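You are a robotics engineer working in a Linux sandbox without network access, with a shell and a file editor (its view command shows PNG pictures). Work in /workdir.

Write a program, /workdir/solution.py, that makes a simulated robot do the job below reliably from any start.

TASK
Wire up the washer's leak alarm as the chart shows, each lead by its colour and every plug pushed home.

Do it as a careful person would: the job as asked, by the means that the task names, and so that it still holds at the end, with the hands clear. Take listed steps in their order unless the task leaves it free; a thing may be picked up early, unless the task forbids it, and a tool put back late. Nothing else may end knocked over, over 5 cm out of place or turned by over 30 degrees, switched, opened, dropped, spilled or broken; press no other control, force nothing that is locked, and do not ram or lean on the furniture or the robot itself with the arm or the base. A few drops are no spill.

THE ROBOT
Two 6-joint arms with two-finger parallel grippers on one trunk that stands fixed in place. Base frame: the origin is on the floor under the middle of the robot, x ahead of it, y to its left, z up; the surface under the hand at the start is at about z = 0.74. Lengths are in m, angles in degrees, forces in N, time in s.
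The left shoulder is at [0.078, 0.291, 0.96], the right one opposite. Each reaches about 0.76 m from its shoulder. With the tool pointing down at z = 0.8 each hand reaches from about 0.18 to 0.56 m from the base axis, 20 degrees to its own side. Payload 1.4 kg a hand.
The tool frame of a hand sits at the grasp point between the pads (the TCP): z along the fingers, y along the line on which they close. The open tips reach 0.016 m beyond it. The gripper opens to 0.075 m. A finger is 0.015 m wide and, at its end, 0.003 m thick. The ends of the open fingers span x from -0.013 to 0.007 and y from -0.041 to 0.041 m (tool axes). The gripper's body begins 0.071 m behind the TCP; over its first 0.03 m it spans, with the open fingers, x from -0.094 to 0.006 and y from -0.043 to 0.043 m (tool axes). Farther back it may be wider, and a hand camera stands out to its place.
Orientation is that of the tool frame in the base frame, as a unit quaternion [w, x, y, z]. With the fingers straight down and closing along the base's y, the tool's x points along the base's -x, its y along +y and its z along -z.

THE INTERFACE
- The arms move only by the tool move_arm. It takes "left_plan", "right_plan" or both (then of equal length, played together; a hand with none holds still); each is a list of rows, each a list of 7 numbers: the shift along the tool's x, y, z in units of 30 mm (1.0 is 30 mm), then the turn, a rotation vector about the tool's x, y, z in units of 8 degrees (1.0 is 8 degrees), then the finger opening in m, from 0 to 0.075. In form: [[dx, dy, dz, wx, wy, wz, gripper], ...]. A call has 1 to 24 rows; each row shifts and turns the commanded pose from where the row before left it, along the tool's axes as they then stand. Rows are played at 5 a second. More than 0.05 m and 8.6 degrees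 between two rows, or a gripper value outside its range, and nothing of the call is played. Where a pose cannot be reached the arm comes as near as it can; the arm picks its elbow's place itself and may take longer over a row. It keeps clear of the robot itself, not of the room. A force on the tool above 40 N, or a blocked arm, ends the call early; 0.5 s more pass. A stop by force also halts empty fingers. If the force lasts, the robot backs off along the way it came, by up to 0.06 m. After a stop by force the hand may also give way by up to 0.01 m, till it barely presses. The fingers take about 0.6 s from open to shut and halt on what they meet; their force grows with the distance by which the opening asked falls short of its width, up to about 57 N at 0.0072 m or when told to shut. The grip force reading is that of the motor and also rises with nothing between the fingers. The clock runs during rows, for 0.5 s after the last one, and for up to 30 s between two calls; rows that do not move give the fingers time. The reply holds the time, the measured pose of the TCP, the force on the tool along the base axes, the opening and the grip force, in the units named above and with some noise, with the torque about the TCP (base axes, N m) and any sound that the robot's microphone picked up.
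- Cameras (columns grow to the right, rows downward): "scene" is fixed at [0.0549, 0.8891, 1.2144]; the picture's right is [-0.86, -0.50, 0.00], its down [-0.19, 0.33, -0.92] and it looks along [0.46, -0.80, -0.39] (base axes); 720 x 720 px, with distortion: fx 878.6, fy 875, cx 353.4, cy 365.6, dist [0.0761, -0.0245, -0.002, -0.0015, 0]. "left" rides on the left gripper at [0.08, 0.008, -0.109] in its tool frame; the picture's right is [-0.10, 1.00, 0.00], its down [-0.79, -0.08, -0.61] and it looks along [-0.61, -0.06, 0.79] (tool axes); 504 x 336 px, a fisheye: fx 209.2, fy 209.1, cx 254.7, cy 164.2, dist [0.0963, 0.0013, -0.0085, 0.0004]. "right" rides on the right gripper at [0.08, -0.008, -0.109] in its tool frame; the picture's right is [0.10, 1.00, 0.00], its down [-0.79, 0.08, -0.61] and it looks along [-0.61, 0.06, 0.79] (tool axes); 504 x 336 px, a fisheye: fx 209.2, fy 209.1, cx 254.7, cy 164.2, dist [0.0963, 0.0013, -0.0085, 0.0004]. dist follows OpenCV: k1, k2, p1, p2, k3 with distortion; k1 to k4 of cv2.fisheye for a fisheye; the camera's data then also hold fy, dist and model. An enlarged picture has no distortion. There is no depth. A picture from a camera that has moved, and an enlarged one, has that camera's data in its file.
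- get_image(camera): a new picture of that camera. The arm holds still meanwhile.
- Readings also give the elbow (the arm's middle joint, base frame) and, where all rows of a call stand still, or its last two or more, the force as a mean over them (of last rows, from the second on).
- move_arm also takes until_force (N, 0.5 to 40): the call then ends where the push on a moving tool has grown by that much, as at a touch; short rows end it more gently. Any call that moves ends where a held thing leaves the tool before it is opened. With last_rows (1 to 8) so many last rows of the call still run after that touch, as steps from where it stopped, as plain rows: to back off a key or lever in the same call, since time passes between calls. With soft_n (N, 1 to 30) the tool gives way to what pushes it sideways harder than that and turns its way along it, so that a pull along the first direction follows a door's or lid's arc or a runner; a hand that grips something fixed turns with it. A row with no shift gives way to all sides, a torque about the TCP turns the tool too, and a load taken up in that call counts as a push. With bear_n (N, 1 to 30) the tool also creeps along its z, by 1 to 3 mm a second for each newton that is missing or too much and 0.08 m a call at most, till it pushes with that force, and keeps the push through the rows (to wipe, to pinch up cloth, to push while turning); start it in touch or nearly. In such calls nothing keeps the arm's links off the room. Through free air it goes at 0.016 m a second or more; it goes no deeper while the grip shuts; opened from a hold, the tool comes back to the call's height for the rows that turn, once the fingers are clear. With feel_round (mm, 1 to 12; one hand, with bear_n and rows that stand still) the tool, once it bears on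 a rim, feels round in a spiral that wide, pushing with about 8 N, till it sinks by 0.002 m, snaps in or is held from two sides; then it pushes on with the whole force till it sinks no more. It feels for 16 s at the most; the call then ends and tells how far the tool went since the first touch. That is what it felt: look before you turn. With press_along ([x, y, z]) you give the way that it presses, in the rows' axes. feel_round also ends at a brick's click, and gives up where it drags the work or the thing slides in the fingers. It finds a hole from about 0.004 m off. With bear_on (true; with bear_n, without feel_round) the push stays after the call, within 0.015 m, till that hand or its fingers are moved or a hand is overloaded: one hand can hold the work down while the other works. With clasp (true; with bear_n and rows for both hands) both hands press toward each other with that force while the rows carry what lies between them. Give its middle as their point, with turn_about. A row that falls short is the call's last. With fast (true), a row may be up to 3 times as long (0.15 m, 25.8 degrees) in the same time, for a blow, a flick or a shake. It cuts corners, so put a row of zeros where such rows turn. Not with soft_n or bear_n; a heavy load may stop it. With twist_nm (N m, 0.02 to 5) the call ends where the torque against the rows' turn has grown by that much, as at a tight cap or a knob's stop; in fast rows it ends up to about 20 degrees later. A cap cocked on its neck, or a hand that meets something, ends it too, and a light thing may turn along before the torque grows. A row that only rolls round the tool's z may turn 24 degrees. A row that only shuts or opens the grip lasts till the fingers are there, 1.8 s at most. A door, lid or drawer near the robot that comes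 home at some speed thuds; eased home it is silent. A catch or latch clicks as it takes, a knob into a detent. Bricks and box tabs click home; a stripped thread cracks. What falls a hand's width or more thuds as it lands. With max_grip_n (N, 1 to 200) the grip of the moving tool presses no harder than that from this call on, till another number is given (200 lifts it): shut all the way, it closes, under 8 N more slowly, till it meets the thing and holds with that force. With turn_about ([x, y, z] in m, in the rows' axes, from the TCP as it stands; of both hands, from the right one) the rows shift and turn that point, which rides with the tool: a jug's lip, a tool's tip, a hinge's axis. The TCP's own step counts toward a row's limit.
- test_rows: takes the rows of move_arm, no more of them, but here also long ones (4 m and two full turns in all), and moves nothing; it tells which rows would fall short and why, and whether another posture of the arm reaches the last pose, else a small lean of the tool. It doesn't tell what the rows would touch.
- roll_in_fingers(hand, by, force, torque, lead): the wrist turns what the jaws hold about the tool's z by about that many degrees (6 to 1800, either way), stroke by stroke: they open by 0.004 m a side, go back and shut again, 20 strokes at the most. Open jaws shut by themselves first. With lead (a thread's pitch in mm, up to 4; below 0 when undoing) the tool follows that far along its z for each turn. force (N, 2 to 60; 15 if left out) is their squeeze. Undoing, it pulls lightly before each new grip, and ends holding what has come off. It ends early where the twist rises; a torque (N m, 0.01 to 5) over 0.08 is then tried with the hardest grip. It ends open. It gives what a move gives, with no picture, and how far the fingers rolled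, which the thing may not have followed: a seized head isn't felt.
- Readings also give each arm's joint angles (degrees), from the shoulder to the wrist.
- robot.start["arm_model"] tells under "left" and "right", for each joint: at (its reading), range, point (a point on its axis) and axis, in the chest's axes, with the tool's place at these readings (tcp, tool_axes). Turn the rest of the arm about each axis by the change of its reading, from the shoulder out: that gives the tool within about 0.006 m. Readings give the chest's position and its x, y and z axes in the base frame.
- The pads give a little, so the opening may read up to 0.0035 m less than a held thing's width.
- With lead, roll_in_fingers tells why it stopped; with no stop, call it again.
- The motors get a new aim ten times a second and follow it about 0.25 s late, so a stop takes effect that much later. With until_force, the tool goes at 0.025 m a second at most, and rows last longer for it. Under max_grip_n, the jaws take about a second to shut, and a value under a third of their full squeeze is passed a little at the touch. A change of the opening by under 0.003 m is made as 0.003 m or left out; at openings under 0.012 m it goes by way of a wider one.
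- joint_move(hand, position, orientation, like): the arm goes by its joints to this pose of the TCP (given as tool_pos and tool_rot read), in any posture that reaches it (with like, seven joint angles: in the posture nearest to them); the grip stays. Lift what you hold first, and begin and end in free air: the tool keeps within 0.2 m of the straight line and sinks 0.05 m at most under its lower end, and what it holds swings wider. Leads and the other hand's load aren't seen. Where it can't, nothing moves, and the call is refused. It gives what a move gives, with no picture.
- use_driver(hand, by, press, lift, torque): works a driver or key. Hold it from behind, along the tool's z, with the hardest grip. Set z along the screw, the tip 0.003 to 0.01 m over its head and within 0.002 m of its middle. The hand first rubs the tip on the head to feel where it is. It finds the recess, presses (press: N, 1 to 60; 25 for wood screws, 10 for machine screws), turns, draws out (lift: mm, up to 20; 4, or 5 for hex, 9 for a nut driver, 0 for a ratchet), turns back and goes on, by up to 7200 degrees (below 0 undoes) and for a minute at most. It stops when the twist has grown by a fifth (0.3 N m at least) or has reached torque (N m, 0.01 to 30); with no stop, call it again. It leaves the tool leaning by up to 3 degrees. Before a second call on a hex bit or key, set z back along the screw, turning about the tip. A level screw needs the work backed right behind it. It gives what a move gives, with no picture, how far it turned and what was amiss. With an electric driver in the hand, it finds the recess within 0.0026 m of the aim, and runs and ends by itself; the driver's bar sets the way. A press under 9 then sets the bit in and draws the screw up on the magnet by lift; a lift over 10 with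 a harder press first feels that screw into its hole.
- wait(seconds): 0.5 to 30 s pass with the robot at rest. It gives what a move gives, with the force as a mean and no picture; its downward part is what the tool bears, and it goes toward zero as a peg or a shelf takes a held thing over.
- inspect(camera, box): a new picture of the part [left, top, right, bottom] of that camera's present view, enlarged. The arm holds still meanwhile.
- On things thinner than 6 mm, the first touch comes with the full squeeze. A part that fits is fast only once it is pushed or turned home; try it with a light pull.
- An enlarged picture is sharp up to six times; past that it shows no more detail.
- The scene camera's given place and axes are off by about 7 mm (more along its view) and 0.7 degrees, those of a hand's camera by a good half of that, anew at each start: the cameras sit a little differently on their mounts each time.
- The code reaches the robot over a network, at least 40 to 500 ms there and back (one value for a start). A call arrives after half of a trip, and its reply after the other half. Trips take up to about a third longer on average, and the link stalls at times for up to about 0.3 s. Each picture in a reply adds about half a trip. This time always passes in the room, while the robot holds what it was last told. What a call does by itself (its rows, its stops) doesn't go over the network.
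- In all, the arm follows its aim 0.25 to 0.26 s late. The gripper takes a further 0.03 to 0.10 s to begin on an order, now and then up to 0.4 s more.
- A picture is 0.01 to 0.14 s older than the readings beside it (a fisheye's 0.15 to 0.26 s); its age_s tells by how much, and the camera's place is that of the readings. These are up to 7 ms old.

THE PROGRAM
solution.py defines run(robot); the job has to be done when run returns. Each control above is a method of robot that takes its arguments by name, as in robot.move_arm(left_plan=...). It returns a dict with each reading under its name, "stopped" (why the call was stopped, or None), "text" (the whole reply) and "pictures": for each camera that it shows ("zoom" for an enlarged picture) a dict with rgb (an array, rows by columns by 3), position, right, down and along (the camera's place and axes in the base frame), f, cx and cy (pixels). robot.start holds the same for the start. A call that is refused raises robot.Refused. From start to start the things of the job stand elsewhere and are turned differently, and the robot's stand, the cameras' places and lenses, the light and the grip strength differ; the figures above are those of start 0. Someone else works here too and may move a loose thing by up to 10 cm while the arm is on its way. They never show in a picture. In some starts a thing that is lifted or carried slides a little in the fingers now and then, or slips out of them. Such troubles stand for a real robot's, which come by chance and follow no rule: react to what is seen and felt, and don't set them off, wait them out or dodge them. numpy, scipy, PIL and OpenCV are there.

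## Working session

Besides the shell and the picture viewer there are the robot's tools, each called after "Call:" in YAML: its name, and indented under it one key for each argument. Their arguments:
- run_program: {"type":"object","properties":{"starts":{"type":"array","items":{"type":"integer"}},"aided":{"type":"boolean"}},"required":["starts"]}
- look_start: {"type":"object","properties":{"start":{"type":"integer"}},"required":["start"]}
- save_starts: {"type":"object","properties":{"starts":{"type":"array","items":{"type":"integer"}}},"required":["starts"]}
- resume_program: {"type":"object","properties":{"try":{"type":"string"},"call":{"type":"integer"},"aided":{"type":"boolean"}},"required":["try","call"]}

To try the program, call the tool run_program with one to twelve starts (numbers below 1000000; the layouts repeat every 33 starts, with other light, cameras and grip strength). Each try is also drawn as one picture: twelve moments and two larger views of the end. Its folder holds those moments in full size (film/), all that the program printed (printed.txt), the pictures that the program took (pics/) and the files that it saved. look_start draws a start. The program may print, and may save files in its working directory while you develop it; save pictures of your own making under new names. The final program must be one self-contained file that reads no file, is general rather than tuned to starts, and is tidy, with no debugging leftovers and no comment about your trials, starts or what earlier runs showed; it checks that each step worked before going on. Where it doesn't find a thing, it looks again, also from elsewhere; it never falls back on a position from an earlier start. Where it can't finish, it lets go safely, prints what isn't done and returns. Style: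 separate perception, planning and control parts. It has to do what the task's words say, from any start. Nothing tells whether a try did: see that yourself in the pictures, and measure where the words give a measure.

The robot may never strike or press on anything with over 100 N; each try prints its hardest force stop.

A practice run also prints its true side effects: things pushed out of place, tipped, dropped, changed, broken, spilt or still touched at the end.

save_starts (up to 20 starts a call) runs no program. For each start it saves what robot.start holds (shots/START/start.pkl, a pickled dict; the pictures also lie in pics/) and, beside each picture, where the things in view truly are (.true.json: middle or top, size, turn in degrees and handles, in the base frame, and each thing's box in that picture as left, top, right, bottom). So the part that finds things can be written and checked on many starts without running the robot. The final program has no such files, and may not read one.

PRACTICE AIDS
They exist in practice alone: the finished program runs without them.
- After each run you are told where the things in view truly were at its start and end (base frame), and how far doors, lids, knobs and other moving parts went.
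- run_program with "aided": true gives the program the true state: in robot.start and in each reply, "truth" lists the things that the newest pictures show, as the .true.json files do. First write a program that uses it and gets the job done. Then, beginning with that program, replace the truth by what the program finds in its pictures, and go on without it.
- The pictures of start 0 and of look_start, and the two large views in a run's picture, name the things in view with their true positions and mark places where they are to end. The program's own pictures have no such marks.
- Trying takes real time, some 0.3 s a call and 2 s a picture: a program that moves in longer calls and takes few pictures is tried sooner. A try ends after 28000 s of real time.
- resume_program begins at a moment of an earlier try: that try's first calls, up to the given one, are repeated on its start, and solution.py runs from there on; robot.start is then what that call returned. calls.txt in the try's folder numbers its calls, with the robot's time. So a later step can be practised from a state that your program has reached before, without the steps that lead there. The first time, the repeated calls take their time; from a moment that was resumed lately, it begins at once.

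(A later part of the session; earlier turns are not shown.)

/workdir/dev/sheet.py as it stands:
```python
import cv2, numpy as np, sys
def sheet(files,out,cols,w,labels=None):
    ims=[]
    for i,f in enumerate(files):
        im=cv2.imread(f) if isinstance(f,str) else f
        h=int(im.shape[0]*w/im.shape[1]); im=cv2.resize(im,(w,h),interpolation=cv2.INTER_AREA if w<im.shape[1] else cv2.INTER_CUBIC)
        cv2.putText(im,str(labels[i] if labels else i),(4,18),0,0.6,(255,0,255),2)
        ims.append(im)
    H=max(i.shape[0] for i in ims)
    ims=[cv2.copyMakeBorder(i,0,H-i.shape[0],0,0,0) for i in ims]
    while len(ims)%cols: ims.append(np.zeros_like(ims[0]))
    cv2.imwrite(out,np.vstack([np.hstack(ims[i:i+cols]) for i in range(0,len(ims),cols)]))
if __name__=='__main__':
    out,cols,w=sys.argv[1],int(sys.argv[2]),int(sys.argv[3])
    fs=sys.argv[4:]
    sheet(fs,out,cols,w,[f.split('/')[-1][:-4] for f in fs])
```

```bash
cd /workdir; cat src/g_arm.py dev/hook.py dev/lib.py
```

```text
# ======================================================================================
# Control
# ======================================================================================

ROW_SHIFT, ROW_TURN, MOST_ROWS = 0.03, np.radians(8), 24
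WIDE_OPEN = 0.075
FRICTION = np.radians([0.17, 0.75, 0.4, 0.5, 0.4, 0.35])  # how far a joint trails its command


class Setback(Exception):
    """A step did not work out; the job goes on from a new look."""


class Arm:
    """Moves one arm in terms of its joint readings and takes its pictures."""

    def __init__(self, robot, side):
        self.robot, self.side = robot, side
        self.hand = Hand(robot.start, side)
        self.chain = self.hand.chain
        self.note(robot.start)
        self.aim, self.opening = self.q, WIDE_OPEN
        self.sag, self.friction = np.zeros(6), FRICTION.copy()
        self.lens = Picture(robot.start["pictures"][side])
        self.gain = white_balance(self.lens)

    @property
    def pose(self):
        return self.hand.pose(self.q)

    def note(self, reply):
        q = np.radians(np.array(reply[self.side + "_joint angles"])[JOINTS])
        pose, slopes = self.chain.slopes(q)
        self.q = q + np.linalg.pinv(slopes[3:]) @ (np.array(reply[self.side + "_tool_pos"]) - pose.p)
        self.width = reply[self.side + "_gripper_width"]

    def rows(self, path):
        """The rows that lead the command through these joint angles, with the angles reached by each."""
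        rows, q, pose = [], self.aim, self.chain.pose(self.aim)
        for goal in path:
            whole = self.chain.pose(goal).minus(pose)
            count = int(max(np.linalg.norm(whole[3:]) / 0.046, np.linalg.norm(whole[:3]) / ROW_TURN)) + 1
            for q_next in np.linspace(q, goal, count + 1)[1:]:
                following = self.chain.pose(q_next)
                step = pose.inv @ following
                rows.append((np.r_[step.p / ROW_SHIFT, rotvec(step.R) / ROW_TURN, self.opening].tolist(), q_next))
                q, pose = q_next, following
        return rows

    def follow(self, path):
        """Plays the commands and returns what was heard. Raises Setback if the robot stops the move."""
        rows, heard = self.rows(path), ""
        for first in range(0, len(rows), MOST_ROWS):
            part = rows[first:first + MOST_ROWS]
            reply = self.robot.move_arm(**{self.side + "_plan": [row for row, _ in part]})
            self.note(reply)
            self.aim = part[-1][1]
            heard += " ".join(line for line in reply["text"].splitlines() if line.startswith("heard"))
            if reply["stopped"]:
                self.restart("now the measured one" in reply["stopped"])
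                raise Setback(reply["stopped"] + " " + heard)
        return heard

    def restart(self, known):
        """Makes the command equal to where the arm is."""
        self.aim = self.q
        if not known:
            pose, like = self.chain.pose(self.q), np.insert(np.degrees(self.q), 2, 0.0)
            self.note(self.robot.joint_move(hand=self.side, position=pose.p.tolist(), like=like.tolist(),
                                            orientation=np.roll(Rotation.from_matrix(pose.R).as_quat(), 1).tolist()))

    def lead(self, q_from, q_to):
        """How far the command has to run ahead for the joints to come from one place to the other."""
        change = q_to - q_from
        return np.where(np.abs(change) > np.radians(0.07), self.sag + self.friction * np.sign(change),
                        np.clip(self.aim - self.q, self.sag - self.friction, self.sag + self.friction))

    def move(self, goals, step=0.035, rest=0, free=True):
        """Goes in straight lines through these joint readings; free says that nothing is touched at the end."""
        path = [self.q]
        for goal in goals:
            path += self.hand.line(path[-1], goal, step)
        commands = [b + self.lead(a, b) for a, b in zip(path, path[1:])]
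        before, way = self.q, np.sign(path[-1] - path[-2])
        self.follow(commands + commands[-1:] * rest)
        lag = self.aim - self.q
        if free and np.abs(lag - self.sag).max() > np.radians(6):
            self.restart(False)
            raise Setback(f"the {self.side} arm did not get where it was sent")
        if free:
            moved = np.abs(self.q - before) > np.radians(0.25)
            surprise = np.where(moved, lag - self.sag - self.friction * way, 0.0)
            self.friction = np.clip(self.friction + 0.1 * surprise * way, 0.4 * FRICTION, 2.5 * FRICTION)
            self.sag = np.clip(self.sag + 0.5 * surprise, lag - 1.3 * self.friction, lag + 1.3 * self.friction)

    def joints(self, pose):
        q = self.hand.solve(pose, self.q, 0.02)
        if q is None:
            q = self.hand.solve(pose, None, 0.02)
        if q is None:
            raise Setback(f"a place is out of the {self.side} arm's reach")
        return q

    def reach(self, *poses, **options):
        self.move([self.joints(pose) for pose in poses], **options)

    def settle(self, pose, tolerance, tries=4, step=0.012):
        """Corrects until the fingers are within tolerance (along the base axes) of the pose."""
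        for _ in range(tries):
            if (np.abs(self.pose.p - pose.p) < tolerance).all():
                break
            self.reach(pose, step=step, rest=1)

    def press(self, steps, point, direction):
        """Passes through poses, each with a force along a direction at a point of the finger frame."""
        commands, q = [], self.q
        for pose, force in steps:
            before, q = q, self.joints(pose)
            commands.append(q + self.sag + self.friction * np.sign(q - before) * (force == 0)
                            + self.hand.strain(q, pose(point), force * direction))
        if not all(self.chain.allows(command, 0.0) for command in commands):
            raise Setback(f"the {self.side} arm cannot press so hard there")
        return self.follow(commands)

    def grip(self, opening):
        self.opening = opening
        self.follow([self.aim] * 2)

    def look(self, points=None, margin=4):
        """An enlarged picture that shows these points (base frame) as far as possible, or else the whole view."""
        height, width = self.lens.rgb.shape[:2]
        box = [0, 0, width, height]
        if points is not None:
            uv = self.lens.pixels(self.hand.camera(self.q).inv(points))
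            low, high = np.clip([uv.min(0) - margin, uv.max(0) + margin], 0, [width, height])
            half = np.minimum(np.maximum((high - low) / 2, max(42, 0.2 * (high - low).max())), [width / 2, height / 2])
            middle = np.clip((low + high) / 2, half, [width, height] - half)
            box = [int(v) for v in np.r_[middle - half, middle + half]]
        picture = Picture(self.robot.inspect(camera=self.side, box=box)["pictures"]["zoom"])
        picture.q = self.chain.solve(picture.read @ self.hand.mount.inv, self.q, -1.0)
        picture.pose = self.hand.camera(picture.q)
        picture.balanced = balanced(picture.rgb, self.gain)
        picture.fingers, picture.opening = self.hand.fingers, self.width
        return picture




# ---------------------------------------------------------------- dev hook
import pickle, traceback, builtins
np.set_printoptions(precision=4, suppress=True, linewidth=170)
def ypr(R): return Rotation.from_matrix(R).as_euler('ZYX',degrees=True).round(1)
_LOG=[]; _N=[0]; _F=open('log.txt','w'); _CALL=[0,0.]; _SUM=[]
def log(*a): _F.write(f'[{_CALL[0]} p{_N[0]}] '+' '.join(str(x) for x in a)+'\n'); _F.flush()
def print(*a): log('PRINT',*a); _SUM.append(' '.join(str(x) for x in a)[:110])
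def mm(v): return (np.asarray(v)/MM).round(1)
def _pack(o):
    if isinstance(o,Pose): return ('pose',o.R,o.p)
    if isinstance(o,Picture): return ('pic',o.serial)
    if isinstance(o,tuple) and hasattr(o,'_fields'): return {k:_pack(v) for k,v in zip(o._fields,o) if k not in('view','hand')}
    if isinstance(o,(list,tuple)): return [_pack(v) for v in o]
    if isinstance(o,Solid): return ('solid',o.pose.R,o.pose.p,np.array([o.low,o.high])/MM)
    if isinstance(o,(Hand,Arm)): return o.side
    if isinstance(o,(TopView,Job,Scene)) or callable(o): return None
    return o
def _wrap(owner,name,show=None,store=True,before=None):
    f=owner[name] if isinstance(owner,dict) else getattr(owner,name)
    static=not isinstance(owner,dict) and isinstance(owner.__dict__[name],staticmethod)
    def g(*a,**k):
        if before: log(name,before(*a,**k))
        r=f(*a,**k)
        if store: _LOG.append((name,_CALL[0],_pack(a),_pack(r)))
        if show:
            t=show(r,*a,**k)
            if t is not None: log(' ',name,t)
        return r
    if isinstance(owner,dict): owner[name]=g
    else: setattr(owner,name,staticmethod(g) if static else g)
_look=Arm.look
def _l(self,*a,**k):
    P=_look(self,*a,**k); _N[0]+=1; P.serial=_N[0]
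    _LOG.append(('look',_CALL[0],P.serial,self.side,self.gain,{k:_pack(v) for k,v in P.__dict__.items() if k not in('rgb','balanced')})); return P
Arm.look=_l
G=globals()
_wrap(G,'fit_fingers',lambda r,p,t,o:None if r is None and log('NO FINGERS') else mm(r.p-t.p) if r else None)
_wrap(G,'locate_face',lambda r,*a:'NONE' if r is None else f'{len(r.marks)} marks {[m[-6:] for m in r.marks if m in SOCKETS]} e {r.error:.2f}')
_wrap(G,'fit_held',lambda r,p,c,t,g,s:f'{mm(r.pose.p)} {ypr(r.pose.R)[1]} from {mm(g.p)} {ypr(g.R)[1]} q {r.front:.2f} {r.rear:.2f} {r.seen:.2f} dtip {mm((g.inv@r.pose)([.014,0,0])-[.014,0,0])}')
_wrap(G,'measure_plug',lambda r,p,c,g,*a:f'{r.pose.p} {ypr(r.pose.R)} d {mm(r.pose.p-g.p)} q {r.front:.2f} {r.rear:.2f} {r.seen:.2f}')
_wrap(G,'measure_gap',lambda r,*a:'NONE' if r is None else mm(r))
_wrap(TopView,'__init__')
_wrap(Job,'survey',lambda r,j,p,*a:f"{p[:2].round(2)} "+'; '.join(f'{s.colour[:3]} {s.middle[0]:.3f},{s.middle[1]:.3f} {np.degrees(wrap(s.yaw)):.0f} s{s.score:.2f} c{s.view.clutter(s.middle,s.yaw,BODY_RADIUS):.2f}' for s in j.fresh if s.view is j.scene.views[0]),False)
def _g(g): return f'{g.hand.side} {g.handle.point[:2].round(3)} yaw {np.degrees(wrap(g.yaw)):.0f} tilt {np.degrees(g.tilt):.0f} behind {g.handle.behind:.3f}'
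_wrap(Job,'connect',None,False,lambda j,c,g,s:f'===== {c} -> {s} '+_g(g))
_wrap(Job,'shift',None,False,lambda j,c,g,f:(_SUM.append('shift '+c),f'===== {c} '+_g(g)+' TO '+_g(f))[1])
_wrap(Job,'push_again',None,False,lambda j,c,s:(_SUM.append('again '+s),f'===== {c} {s}')[1])
_wrap(Arm,'grip',lambda r,a,o:f'w {mm(a.width)} z {mm(a.pose.p[2]-TABLE_Z)} aim-z {mm(a.hand.pose(a.aim-a.sag).p-a.pose.p)}' if o==0 else None,False)
_wrap(Arm,'settle',lambda r,a,p,t,**k:f'{mm(a.pose.p-p.p)} {np.degrees(a.pose.minus(p)[:3]).round(1)}',False)
_wrap(Arm,'press',lambda r,a,s,*x:f'F {max(f for _,f in s)} {r}',False)
_wrap(Job,'gap',lambda r,a,s,h:f'{mm(r)} front {mm((s.inv@a.pose@h).p[1:])} ypr {ypr((s.inv@a.pose@h).R)[:2]} w {mm(a.width)}',False)
class _P(pickle.Pickler):
    def persistent_id(s,o):
        if isinstance(o,type) and G.get(o.__name__) is o and o.__module__==Job.__module__: return 'C'+o.__name__
        if isinstance(o,_Robot): return 'R'
        if isinstance(o,TopView): return 'N'
def snapshot(tag,*a):
    with open(f'state{_CALL[0]}{tag}.pkl','wb') as f: _P(f).dump((JOB,a))
def restore(path,robot):
    global JOB
    class U(pickle.Unpickler):
        def persistent_load(s,i): return G[i[1:]] if i[0]=='C' else robot if i=='R' else None
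    JOB,a=U(open(path,'rb')).load(); JOB.scene.views=[]; JOB.fresh=[]; return JOB,a
def _snap(name):
    f=getattr(Job,name)
    def g(s,*a): snapshot(name,*a); return f(s,*a)
    setattr(Job,name,g)
for _n in('press_home','step','enter'): _snap(_n)
class _Robot:
    def __init__(s,r): s.r=r; s.start=r.start; s.Refused=r.Refused
    def __getattr__(s,n):
        f=getattr(s.r,n)
        def g(**k):
            o=f(**k); _CALL[0]+=1; _CALL[1]=o.get('clock',0)
            if n=='inspect' and o.get('truth') and _TRUTH[0]:
                T=o['truth']; T=T['things'] if isinstance(T,dict) else T
                T=[t for t in T if t['name']==_TRUTH[0]+' plug']
                if T: t=max(T,key=lambda t:t['centre'][2]-abs(t['centre'][1]-_TRUTH[1])); log('   TRUE',t['centre'],'yaw',t['yaw']+90,'tilt',t['tilt'],t['foot_top_z'])
                _TRUTH[0]=None
            if n!='inspect':
                x=[l for l in o['text'].split('\n') if not l.startswith(('left','right','chest','clock','heard','stop'))]
                if x or o['stopped']: log('  ROBOT',n,(o['stopped'] or '')[:90],x)
            return o
        return g
_TRUTH=[None,0]
_lah=Job.look_at_held
def _l2(s,arm,c,*a): _TRUTH[:]=c,arm.pose.p[1]; r=_lah(s,arm,c,*a); log('   est pitch',ypr((arm.pose@r[1]).R)[:2]); return r
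Job.look_at_held=_l2
_run=run
def run(robot):
    global JOB
    init=Job.__init__
    def i2(s,r):
        global JOB
        JOB=s; init(s,r)
    Job.__init__=i2
    try: _run(_Robot(robot))
    except BaseException: builtins.print(traceback.format_exc()[-900:]); log(traceback.format_exc())
    st={k:v for k,v in robot.start.items() if k!='pictures'}
    pickle.dump((st,_LOG,None if JOB.scene is None else JOB.scene.calibration.state),open('log.pkl','wb'))
    builtins.print('home',sum(JOB.scene.plugged.values()) if JOB.scene else None,'|',' | '.join(_SUM)[:700])
import glob,pickle,sys,time
exec(''.join(open(f).read() for f in sorted(glob.glob('/workdir/src/*.py'))))
np.set_printoptions(precision=4, suppress=True, linewidth=170)
sys.path.insert(0,'/workdir/dev')
from sheet import sheet
def bgr(im): return cv2.cvtColor(np.ascontiguousarray(im),cv2.COLOR_RGB2BGR)
def ypr(R): return Rotation.from_matrix(R).as_euler('ZYX',degrees=True).round(2)
def draw_plug(P,plug,im=None,col=(0,255,255),k=2):
    im=cv2.resize(bgr(P.rgb),None,fx=k,fy=k,interpolation=cv2.INTER_CUBIC) if im is None else im
    pts,_=plug_outline(P,plug)
    for u in P.pixels(plug(pts)): cv2.circle(im,tuple(((u+.5)*k*16-8).round().astype(int)),16,col,-1,cv2.LINE_AA,4)
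    u=P.pixels(plug([.014,0,0])); cv2.drawMarker(im,tuple(((u+.5)*k).astype(int)),(255,0,255),cv2.MARKER_CROSS,10)
    return im
def revive(d):
    P=Picture.__new__(Picture); P.__dict__.update(d)
    for k in ('read','pose','fingers'): setattr(P,k,Pose(*d[k]))
    return P
def load_survey(path):
    S=pickle.load(open(path,'rb')); out={}
    for k,d in S.items():
        if k in('start','state'): out[k]=d; continue
        side='left' if k.startswith('left') else 'right'
        P=out[k]=revive(d); P.side=side
        P.balanced=balanced(P.rgb,white_balance(Picture(S['start']['pictures'][side])))
    return out
def up(P): return bgr(P.balanced.astype('uint8'))[::-1,::-1].copy()
def grid(ims,path,cols,w,h,names=None):
    rows=(len(ims)+cols-1)//cols; out=np.full((rows*h,cols*w,3),60,'uint8')
    for i,im in enumerate(ims):
        s=min(w/im.shape[1],h/im.shape[0]); im=cv2.resize(im,(int(im.shape[1]*s),int(im.shape[0]*s)),interpolation=cv2.INTER_AREA if s<1 else cv2.INTER_CUBIC)
        if im.ndim==2: im=cv2.cvtColor(im,cv2.COLOR_GRAY2BGR)
        y,x=i//cols*h,i%cols*w; out[y:y+im.shape[0],x:x+im.shape[1]]=im
        if names: cv2.putText(out,str(names[i]),(x+3,y+14),0,.5,(255,0,255),2)
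    cv2.imwrite(path,out)
COLS={'blue':(255,80,0),'red':(0,0,255),'yellow':(0,200,255),'green':(0,160,0),'black':(0,0,0)}
def draw_top(V,plugs=None):
    im=bgr((V.rgb*(.35+.65*V.shown[...,None])).astype('uint8'))
    px=lambda p:tuple(((p[:2]-V.origin)/MM).round().astype(int))
    for c in COLS:
        for s in (V.plugs(c) if plugs is None else [p for p in plugs if p.colour==c]):
            cv2.arrowedLine(im,px(s.middle),px(s.middle+.035*heading(s.yaw)),(255,0,255),1,cv2.LINE_AA)
            for p in V.trace(c,s.middle-.022*heading(s.yaw),s.yaw+np.pi,.2): cv2.circle(im,px(p),1,(255,255,255),-1)
    return np.ascontiguousarray(im.transpose(1,0,2)[::-1,::-1])
class Run:
    def __init__(s,name):
        s.dir=glob.glob(f'/workdir/runs/{name}')[0]; s.start,s.log,s.state=pickle.load(open(s.dir+'/log.pkl','rb'))
        s.files=sorted(glob.glob(s.dir+'/pics/*zoom.png')); s.meta={e[2]:e for e in s.log if e[0]=='look'}; s.off=len(s.files)-len(s.meta)
    def pic(s,n):
        _,call,_,side,gain,d=s.meta[n]; P=Picture.__new__(Picture); P.__dict__.update({k:s.un(v) for k,v in d.items()})
        P.rgb=cv2.imread(s.files[n-1+s.off])[...,::-1].copy(); P.balanced=balanced(P.rgb,gain); P.side=side; P.call=call; return P
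    def un(s,o):
        if isinstance(o,tuple):
            if o[0]=='pose': return Pose(o[1],o[2])
            if o[0]=='pic': return s.pic(o[1])
            if o[0]=='solid': return Solid(Pose(o[1],o[2]),o[3])
        if isinstance(o,list): return [s.un(v) for v in o]
        if isinstance(o,dict): return {k:s.un(v) for k,v in o.items()}
        return o
    def calls(s,name,pics=None):
        def ser(a):
            for v in a:
                if isinstance(v,tuple) and v[0]=='pic': return v[1]
                if isinstance(v,list) and ser(v): return ser(v)
        for e in s.log:
            if e[0]==name and (pics is None or ser(e[2]) in pics): yield ser(e[2]),s.un(e[2]),s.un(e[3])
def crop_plug(P,plug,k=2,half=30):
    im=draw_plug(P,plug,k=k); c=P.pixels(plug([-.012,0,0]))*k; h=int(half*MM*P.focal[0]/plug.p[2]*k)
    return cv2.getRectSubPix(im,(2*h,2*h),tuple(map(float,c)))[::-1,::-1].copy()
```

```bash
cd /workdir; cat src/d_plug.py src/d_table.py
```

```text
# ======================================================================================
# Perception: colours, plugs and fingers
# ======================================================================================

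TABLE_COLOUR = np.array([205.0, 190.0, 155.0])
HUES = {"blue": (220, 30, 0.30), "green": (128, 38, 0.28), "red": (2, 13, 0.50), "yellow": (47, 9, 0.58),
        "orange": (24, 9, 0.68)}  # middle and spread of the hue, least saturation


def ramp(value, middle, width):
    return np.clip(0.5 + (value - middle) / width, 0, 1)


def likeness(rgb, colour):
    """How much (0 to 1) white-balanced pixels look like a lead of this colour."""
    hue, saturation, value = np.moveaxis(cv2.cvtColor(rgb.astype(np.float32) / 255, cv2.COLOR_RGB2HSV), -1, 0)
    if colour == "black":
        return ramp(-value, -0.36, 0.14) * ramp(-saturation * value, -0.15, 0.06)
    middle, spread, least = HUES[colour]
    off = np.abs((hue - middle + 180) % 360 - 180)
    return ramp(-off, -spread, 6) * ramp(saturation, least, 0.16) * ramp(value, 0.28 if colour == "yellow" else 0.1, 0.1)


def table_likeness(rgb):
    """How much (0 to 1) white-balanced pixels look like the bare table."""
    total = rgb.sum(-1) + 1.0
    tint = np.abs(rgb / total[..., None] - TABLE_COLOUR / TABLE_COLOUR.sum()).max(-1)
    return (ramp(-tint, -0.035, 0.02) * ramp(total, 300, 60)).astype(np.float32)


def balanced(rgb, gain):
    """The picture under the camera's gains, made as bright as usual where it shows enough of the table."""
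    rgb = rgb * gain
    few = rgb[::6, ::6]
    table = few[table_likeness(few) > 0.9]
    if len(table) > 0.3 * few[..., 0].size:
        rgb *= TABLE_COLOUR / np.median(table, 0)
    return np.minimum(rgb, 255).astype(np.float32)


def white_balance(picture):
    """Gains for red, green and blue that give the table its usual colour in a picture from above it."""
    below = picture.pose.p[:2] + np.random.default_rng(0).uniform([0.03, -0.2], [0.2, 0.2], (3000, 2))
    uv = picture.pixels(picture.pose.inv(np.c_[below, np.full(len(below), TABLE_Z)]))
    colours = sample(picture.rgb, uv[picture.inside(uv)][None])[0].astype(float)
    brightness = colours.sum(1)
    return TABLE_COLOUR / np.median(colours[brightness > 0.7 * np.percentile(brightness, 80)], 0)


def find_edges(picture, colour, uv, normals, reach):
    """Along each outward normal, how far off (pixels) the colour's region ends, and whether it does."""
    step, side = 0.5, 8
    along = np.arange(-reach - side * step, reach + side * step + 0.01, step)
    tangents = normals[:, ::-1] * [1, -1]
    line = uv[:, None] + along[None, :, None] * normals[:, None]
    rgb = np.mean([sample(picture.balanced, line + k * tangents[:, None]) for k in (-1, 0, 1)], 0)
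    total = np.cumsum(np.pad(likeness(rgb, colour), ((0, 0), (1, 0))), 1)
    at = np.arange(side, len(along) - side)
    drop = ((total[:, at] - total[:, at - side]) - (total[:, at + side + 1] - total[:, at + 1])) / side
    rough = at[np.argmax(drop - 0.15 * np.abs(along[at]) / reach, 1)]
    slope = np.linalg.norm(np.gradient(cv2.GaussianBlur(rgb, (7, 1), 1.2), axis=1), axis=2)
    near = rough[:, None] + np.arange(-4, 5)
    strength = np.take_along_axis(slope, near, 1)
    strength = np.maximum(strength - 0.6 * strength.max(1, keepdims=True), 0) + 1e-9
    offsets = (strength * along[near]).sum(1) / strength.sum(1)
    return offsets, (drop.max(1) > 0.45) & picture.inside(uv, 5)


def rim(picture, plug, profile):
    """The outline of a turned part: points in the plug's frame, their outward normals, and its polygon."""
    angles = np.linspace(0, 2 * np.pi, 60, endpoint=False)
    points = np.array([(s, r * np.cos(a), r * np.sin(a)) for s, r in profile for a in angles]) * MM
    uv = picture.pixels(plug(points)).astype(np.float32)
    order = cv2.convexHull(uv, returnPoints=False)[:, 0]
    order = np.r_[order, order[0]]
    length = np.r_[0, np.cumsum(np.linalg.norm(np.diff(uv[order], axis=0), axis=1))]

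    def resample(values, where):
        return np.column_stack([np.interp(where % length[-1], length, column) for column in values[order].T])

    where = np.linspace(0, length[-1], 100 if profile is PLUG_PROFILE else 40, endpoint=False)
    normals = unit((resample(uv, where + 1) - resample(uv, where - 1))[:, ::-1] * [1, -1])
    normals *= np.sign(((resample(uv, where) - uv.mean(0)) * normals).sum(1, keepdims=True))
    return resample(points, where), normals, uv[order]


def plug_outline(picture, plug):
    """Where a plug in this pose (in the camera) would stand out from its background."""
    def clear_of(polygon, points):
        return np.array([cv2.pointPolygonTest(polygon, tuple(p), True) < -2 for p in picture.pixels(plug(points))])

    body, body_normals, body_polygon = rim(picture, plug, PLUG_PROFILE)
    relief, relief_normals, _ = rim(picture, plug, RELIEF_PROFILE)
    tail = rim(picture, plug, [RELIEF_PROFILE[0], (-36.0, 3.3), (-60.0, 5.0)])[2]
    keep_body = clear_of(tail, body)
    keep_relief = clear_of(body_polygon, relief) & (relief[:, 0] > -35.5 * MM)
    return np.r_[body[keep_body], relief[keep_relief]], np.r_[body_normals[keep_body], relief_normals[keep_relief]]


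def body_ends(points):
    """Which points of a plug's outline belong to the front and to the rear end of its body."""
    behind = -points[:, 0] / MM
    return behind < 0.8, (behind > BODY_LENGTH - 1.5) & (behind < BODY_LENGTH + 0.1)


PlugFit = namedtuple("PlugFit", "pose front rear seen")


def fit_plug(picture, colour, guess, prior, visible=None, reaches=(4.0, 2.0, 1.0, 0.6)):
    """Fits the plug's outline to the picture; prior gives further residuals for a pose.

    Tells also which share of the front end, of the rear end and of the whole outline was matched.
    """
    plug = guess
    for reach in reaches:
        points, normals = plug_outline(picture, plug)
        if visible is not None:
            keep = visible(plug(points))
            points, normals = points[keep], normals[keep]
        if len(points) < 12:
            return PlugFit(plug, 0.0, 0.0, 0.0)
        per_mm = picture.focal[0] * MM / plug.p[2]
        uv = picture.pixels(plug(points))
        offsets, found = find_edges(picture, colour, uv, normals, max(reach * per_mm, 2.0))
        target = uv + offsets[:, None] * normals
        noise = max(0.2 * per_mm, 0.7) * max(reach, 1.0)

        def moved(change, start=plug):
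            return Pose(start.R @ rot([0, *change[:2]]), start.p + change[2:])

        def misses(change):
            return ((picture.pixels(moved(change)(points)) - target) * normals).sum(1) / noise

        def cost(change):
            miss = misses(change)[found]
            return np.r_[0.5 * miss / np.sqrt(1 + (miss / 2) ** 2), prior(moved(change)), change / 0.3]

        change = least_squares(cost, np.zeros(5), x_scale=[0.02] * 2 + [0.001] * 3, method="lm").x
        good = found & (np.abs(misses(change)) < 2.2)
        plug = moved(change)
    return PlugFit(plug, *(float(good[end].sum() / max(end.sum(), 1)) for end in body_ends(points)), float(good.mean()))


def fit_fingers(picture, tool, opening):
    """The tool's true pose in the camera, from the outline of the open fingers; None if it is not plain."""
    corners = np.array(FINGER_EDGE)
    edge = np.vstack([np.linspace(a, b, n)[1:-1] for a, b, n in zip(corners, corners[1:], (22, 12))])
    outward = np.gradient(edge, axis=0)[:, ::-1] * [-1, 1]
    edge, outward = np.r_[edge, [(1.6, 16.0)] * 3], np.r_[unit(outward), [(0.0, 1.0)] * 3]
    points = np.array([(FINGER_BACK, s * (opening / MM / 2 + y), z) for s in (1, -1) for y, z in edge]) * MM
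    outward = np.array([(0.0, s * y, z) for s in (1, -1) for y, z in outward]) * MM
    for reach in (10.0, 5.0, 2.5, 1.0, 0.7):
        uv = picture.pixels(tool(points))
        along = unit(picture.pixels(tool(points + np.cross(outward, [1, 0, 0]))) - uv)
        normals = along[:, ::-1] * [1, -1]
        normals *= np.sign(((picture.pixels(tool(points + outward)) - uv) * normals).sum(1, keepdims=True))
        per_mm = picture.focal[0] * MM / tool.p[2]
        offsets, found = find_edges(picture, "black", uv, normals, reach * per_mm)

        def misses(shift, start=tool):
            return (((picture.pixels(start(points) + shift) - uv) * normals).sum(1) - offsets) / per_mm

        shift = least_squares(lambda s: np.r_[misses(s)[found] / (0.15 * reach), s / 0.02], np.zeros(3),
                              loss="cauchy", x_scale=MM).x
        good = found & (np.abs(misses(shift)) < 0.4)
        tool = tool.shifted(shift)
    return tool if good.reshape(2, -1).mean(1).min() > 0.6 else None


def between_fingers(picture, tool, points):
    """Which points (camera frame) of a held plug are seen free of the fingers."""
    eye, spots = tool.inv.p, tool.inv(points)
    back = eye + (spots - eye) * ((FINGER_BACK * MM - eye[0]) / (spots[:, :1] - eye[0]))
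    gap = (BODY_RADIUS - 1.2) * MM
    covered = (spots[:, 0] < FINGER_BACK * MM) & (back[:, 2] < 17 * MM) & (np.abs(back[:, 1]) > gap)
    return ~covered & (np.abs(spots[:, 1]) < gap)


def held_pose(x, z, pitch):
    """A plug between the pads: its body's middle at x, z (tool frame), its pin at this angle from -x towards z."""
    axis = np.array([-np.cos(pitch), 0.0, np.sin(pitch)])
    return Pose(np.column_stack([axis, [0, 1, 0], np.cross(axis, [0, 1, 0])]),
                np.array([x, 0.0, z]) + axis * BODY_LENGTH / 2 * MM)


def fit_held(picture, colour, tool, guess, spread=1.0):
    """The pose (tool frame) of a plug in the shut fingers, from its two ends.

    The fingers shade it, so the ends are found as sharp changes of colour of the right shape.
    """
    smooth = cv2.GaussianBlur(np.sqrt(picture.balanced / 255) * 255, (0, 0), 1.0)
    slopes = [cv2.Sobel(smooth, cv2.CV_32F, dx, 1 - dx) / 8 for dx in (1, 0)]
    own = cv2.GaussianBlur(np.maximum(likeness(picture.balanced, colour), 0.7 * likeness(picture.balanced, "black")),
                           (0, 0), 1.5)
    middle = guess([-BODY_LENGTH / 2 * MM, 0, 0])
    start = np.array([middle[0], middle[2], np.arctan2(guess.R[2, 0], -guess.R[0, 0])])
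    sight = unit(middle - tool.inv.p)[[0, 2]]
    per_mm = picture.focal[0] * MM / tool(middle)[2]

    def pose_of(v):
        across, deeper, turn, sideways = v
        x, z = start[:2] + deeper * sight + across * np.array([-sight[1], sight[0]])
        return held_pose(x, z, start[2] + turn).shifted([0, sideways, 0])

    def outline(v):
        plug = tool @ pose_of(v)
        points, normals = plug_outline(picture, plug)
        keep = np.logical_or(*body_ends(points)) & between_fingers(picture, tool, plug(points))
        return points[keep], normals[keep], picture.pixels(plug(points[keep]))

    def edginess(uv, normals):
        slope = sum(sample(s, uv) * normals[..., k, None] for k, s in enumerate(slopes))
        drop = sample(own, uv - 3 * normals) - sample(own, uv + 3 * normals)
        return np.sqrt(np.minimum(np.linalg.norm(slope, axis=2), 25) / 25) * np.clip(0.55 + 0.7 * drop, 0.1, 1)

    best, best_score = None, -1.0
    shifts = np.arange(-7 * spread, 7 * spread + 0.01, 0.25) * MM
    for turn in np.radians(np.arange(-15 * spread, 15 * spread + 0.01, 1.0)):
        points, normals, uv = outline((0, 0, turn, 0))
        front = points[:, 0] > -10 * MM
        if min(front.sum(), (~front).sum()) < 3:
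            continue
        motion = (picture.pixels((tool @ pose_of((MM, 0, turn, 0)))(points)) - uv) / MM
        value = edginess(uv + shifts[:, None, None] * motion, normals[None])
        score = value[:, front].mean(1) + value[:, ~front].mean(1) - (shifts / 0.03) ** 2 - (turn / 1.2) ** 2
        if score.max() > best_score:
            best, best_score = np.array([shifts[score.argmax()], 0, turn, 0]), score.max()
    if best is None:
        return PlugFit(guess, 0.0, 0.0, 0.0)
    for reach in (0.7, 0.5, 0.4):
        points, normals, uv = outline(best)
        along = np.linspace(-reach, reach, 21) * per_mm
        value = edginess(uv[None] + along[:, None, None] * normals[None], normals[None])
        found = value.max(0) > 0.2
        sharp = np.linalg.norm(sum(sample(s, uv[None] + along[:, None, None] * normals[None]) * normals[:, k, None]
                                   for k, s in enumerate(slopes)), axis=2) * (value > 0.6 * value.max(0))
        sharp = np.maximum(sharp - 0.75 * sharp.max(0), 0) + 1e-9
        target = uv + ((sharp * along[:, None]).sum(0) / sharp.sum(0))[:, None] * normals

        def misses(v):
            return ((picture.pixels((tool @ pose_of(v))(points)) - target) * normals).sum(1) / per_mm

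        def cost(v):
            miss = misses(v)[found] / 0.2
            return np.r_[0.5 * miss / np.sqrt(1 + (miss / 2) ** 2), v / [0.01, 0.001 * spread, 0.3, 0.0004]]

        best = least_squares(cost, best, x_scale=[MM, MM, 0.02, MM], method="lm").x
    good, front = found & (np.abs(misses(best)) < 0.3), points[:, 0] > -10 * MM
    return PlugFit(pose_of(best), *(float(good[part].sum() / max(part.sum(), 1)) for part in (front, ~front)),
                   float(best_score / 2))


def spot_siren(picture):
    """Roughly where the orange siren stands (base frame), or None."""
    xs, ys = np.arange(0.3, 0.8, 0.004), np.arange(-0.55, 0.35, 0.004)
    grid = np.stack(np.broadcast_arrays(xs[:, None], ys[None], TABLE_Z + 0.055), -1)
    uv = picture.pixels(picture.pose.inv(grid))
    orange = cv2.GaussianBlur(likeness(sample(picture.balanced, uv), "orange") * picture.inside(uv), (0, 0), 5)
    _, best, _, (column, row) = cv2.minMaxLoc(orange)
    return grid[row, column] if best > 0.25 else None


# ======================================================================================
# Perception: the leads on the table
# ======================================================================================

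Sighting = namedtuple("Sighting", "colour middle yaw score view")


def patch(xs, ys, mirrored=True):
    """Points (m) on a small grid given in mm, on both sides of the x axis if mirrored."""
    return np.array([(x, s * y, 0) for x in xs for y in ys for s in ((1, -1) if mirrored else (1,))]) * MM


# Round the middle of a lying plug: where its colour should show (weight above 0) and where not.
PLUG_PATTERN = [(1.0, patch(range(-10, 11, 4), (1, 4.5))), (-0.7, patch(range(-10, 11, 4), (10, 12))),
                (-0.45, patch((23, 26), (1, 4))), (0.45, patch(range(-32, -19, 3), (0.7,))),
                (-0.5, patch((-30, -26, -22), (7, 9)))]


def hidden_parts(picture, solids):
    """A mask of what the hand itself and these solids cover in the picture."""
    mask = np.zeros(picture.rgb.shape[:2], np.uint8)
    half = picture.opening / MM / 2
    shapes = [picture.fingers((FINGER_CORNERS + [0, half, 0]) * [1, s, 1] * MM) for s in (1, -1)]
    shapes.append(Solid(picture.fingers, HAND_PARTS[0]).lattice(0.05))
    shapes += [picture.pose.inv(solid.lattice(0.03)) for solid in solids]
    for points in shapes:
        points = points[points[:, 2] > 0.01]
        if len(points) > 2:
            cv2.fillConvexPoly(mask, cv2.convexHull(picture.pixels(points).round().astype(np.int32)), 1)
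    return cv2.dilate(mask, np.ones((7, 7), np.uint8))


class TopView:
    """A picture of the table round a point, straightened to a view from above at one pixel per mm."""

    def __init__(self, picture, centre, half, solids):
        self.picture, self.origin = picture, centre[:2] - half
        steps = np.arange(0, 2 * half, MM)
        grid = np.stack(np.broadcast_arrays(self.origin[0] + steps[None], self.origin[1] + steps[:, None],
                                            TABLE_Z + 6 * MM), -1)
        uv = picture.pixels(picture.pose.inv(grid))
        self.shown = (picture.inside(uv, 1) & (sample(hidden_parts(picture, solids), uv) == 0)).astype(np.float32)
        self.rgb = sample(picture.balanced, uv)
        self.maps = {colour: likeness(self.rgb, colour) * self.shown for colour in PIN_LENGTH}
        self.leads = np.max(list(self.maps.values()), 0)
        self.bare = table_likeness(self.rgb) * self.shown

    def at(self, image, points):
        uv = (points[..., :2] - self.origin) / MM
        inside = ((uv >= 0) & (uv <= len(image) - 1)).all(-1)
        return sample(image, uv.reshape(-1, uv.shape[-2], 2)).reshape(inside.shape) * inside

    def plugs(self, colour):
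        """The plugs of this colour that lie in view."""
        own = self.maps[colour]
        blobs, found = cv2.GaussianBlur(own, (0, 0), 4.5), []
        yaws = np.radians(np.arange(0, 360, 4.0))
        turns = np.array([rot(UP * yaw) for yaw in yaws])
        shifts = patch(range(-9, 10, 2), np.arange(-3, 3.1, 1.5), False)
        for _ in range(12):
            _, peak, _, place = cv2.minMaxLoc(blobs)
            if peak < 0.55:
                break
            cv2.circle(blobs, place, 13, 0.0, -1)
            spot = np.r_[self.origin + np.array(place) * MM, TABLE_Z + BODY_RADIUS * MM]
            scores = sum(weight * self.at(own, spot + (shifts[:, None] + points) @ turns.transpose(0, 2, 1)[:, None])
                         .mean(-1) for weight, points in PLUG_PATTERN)
            scores = cv2.blur(np.r_[scores[-1:], scores, scores[:1]], (1, 3))[1:-1]
            turn, shift = np.unravel_index(scores.argmax(), scores.shape)
            middle = spot + turns[turn] @ shifts[shift]
            around = middle + patch(range(-24, 25, 6), (11, 16, 21)) @ turns[turn].T
            if scores.max() > 0.8 and self.at(self.bare, around).mean() > 0.3:
                found.append(Sighting(colour, middle, yaws[turn], float(scores.max()), self))
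        return distinct(found)

    def cable_near(self, colour, point, yaw):
        """The point and direction of the cable that runs closest to an expected one; None if there is none."""
        ridge = cv2.GaussianBlur(self.maps[colour], (0, 0), 1.2)
        offsets, turns = np.meshgrid(np.arange(-25, 25.1, 0.5) * MM, np.radians(np.arange(-36, 37, 3.0)))
        middles = point + offsets[..., None] * heading(yaw + np.pi / 2)
        lines = middles[:, :, None] + heading(yaw + turns)[:, :, None] * np.arange(-12, 13, 3)[:, None] * MM
        scores = self.at(ridge, lines).mean(-1) - 10 * np.abs(offsets) - 0.2 * np.abs(turns)
        best = np.unravel_index(scores.argmax(), scores.shape)
        return (middles[best], yaw + turns[best]) if scores.max() > 0.25 else None

    def clutter(self, point, yaw, radius):
        """How much of the room for the fingers beside a plug or cable is taken (0 to 1)."""
        room = point + patch(range(-14, 9, 2), np.arange(radius + 3.5, 17.1, 1.5)) @ rot(UP * yaw).T
        return float(np.mean(self.at(self.leads, room) + 0.1 * (1 - self.at(self.shown, room))))

    def trace(self, colour, point, yaw, length):
        """Follows a cable from a point in the direction yaw; returns points 5 mm apart."""
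        ridge, points = cv2.GaussianBlur(self.maps[colour], (0, 0), 1.6), [point]
        bends = np.linspace(-0.5, 0.5, 21)
        while len(points) * 5 * MM < length:
            rays = heading(yaw + bends)[:, None] * np.array([4, 7, 10, 13, 16])[:, None] * MM
            scores = self.at(ridge, points[-1] + rays) @ [0.3, 0.25, 0.2, 0.15, 0.1] - 0.3 * bends**2
            if scores.max() < 0.2:
                break
            yaw += bends[scores.argmax()]
            points.append(points[-1] + 5 * MM * heading(yaw))
        return np.array(points)


def distinct(sightings):
    """Of sightings of the same plug, the best."""
    kept = []
    for sighting in sorted(sightings, key=lambda s: -s.score):
        if all(s.colour != sighting.colour or
               Solid(Pose(rot(UP * s.yaw), s.middle), [(-30, -8, -9), (20, 8, 9)]).distance(sighting.middle) > 0
               for s in kept):
            kept.append(sighting)
    return kept


def measure_plug(picture, colour, guess, height_doubt, pitch_doubt):
    """Fits a plug that is about level, at about the guess's height. Its pose is in the base frame."""
    def prior(plug):
        plug = picture.pose @ plug
        return [(plug([-BODY_LENGTH / 2 * MM, 0, 0])[2] - guess.p[2]) / height_doubt, plug.R[2, 0] / pitch_doubt]

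    fit = fit_plug(picture, colour, picture.pose.inv @ guess, prior)
    return fit._replace(pose=picture.pose @ fit.pose)


def measure_gap(picture, colour, seat):
    """How far a plug stands out of its socket (seat: its pose at home, in the camera); None if there is none."""
    def prior(plug):
        plug = seat.inv @ plug
        return np.r_[plug([4 * MM, 0, 0])[1:] / (0.4 * MM), plug.R[1:, 0] / 0.04]

    fits = [fit_plug(picture, colour, seat @ Pose(p=[-gap, 0, 0]), prior, reaches=(2.5, 1.0, 0.6))
            for gap in np.arange(0, PIN_LENGTH[colour], 4.0) * MM]
    best = max(fits, key=lambda fit: fit.seen + fit.rear)
    body = sample(picture.balanced, picture.pixels(best.pose(patch(range(-24, -11, 3), (1, 4))))[None])
    if likeness(body, colour).mean() < 0.5 or best.seen < 0.25:
        return None
    return float(-(seat.inv @ best.pose).p[0])
```

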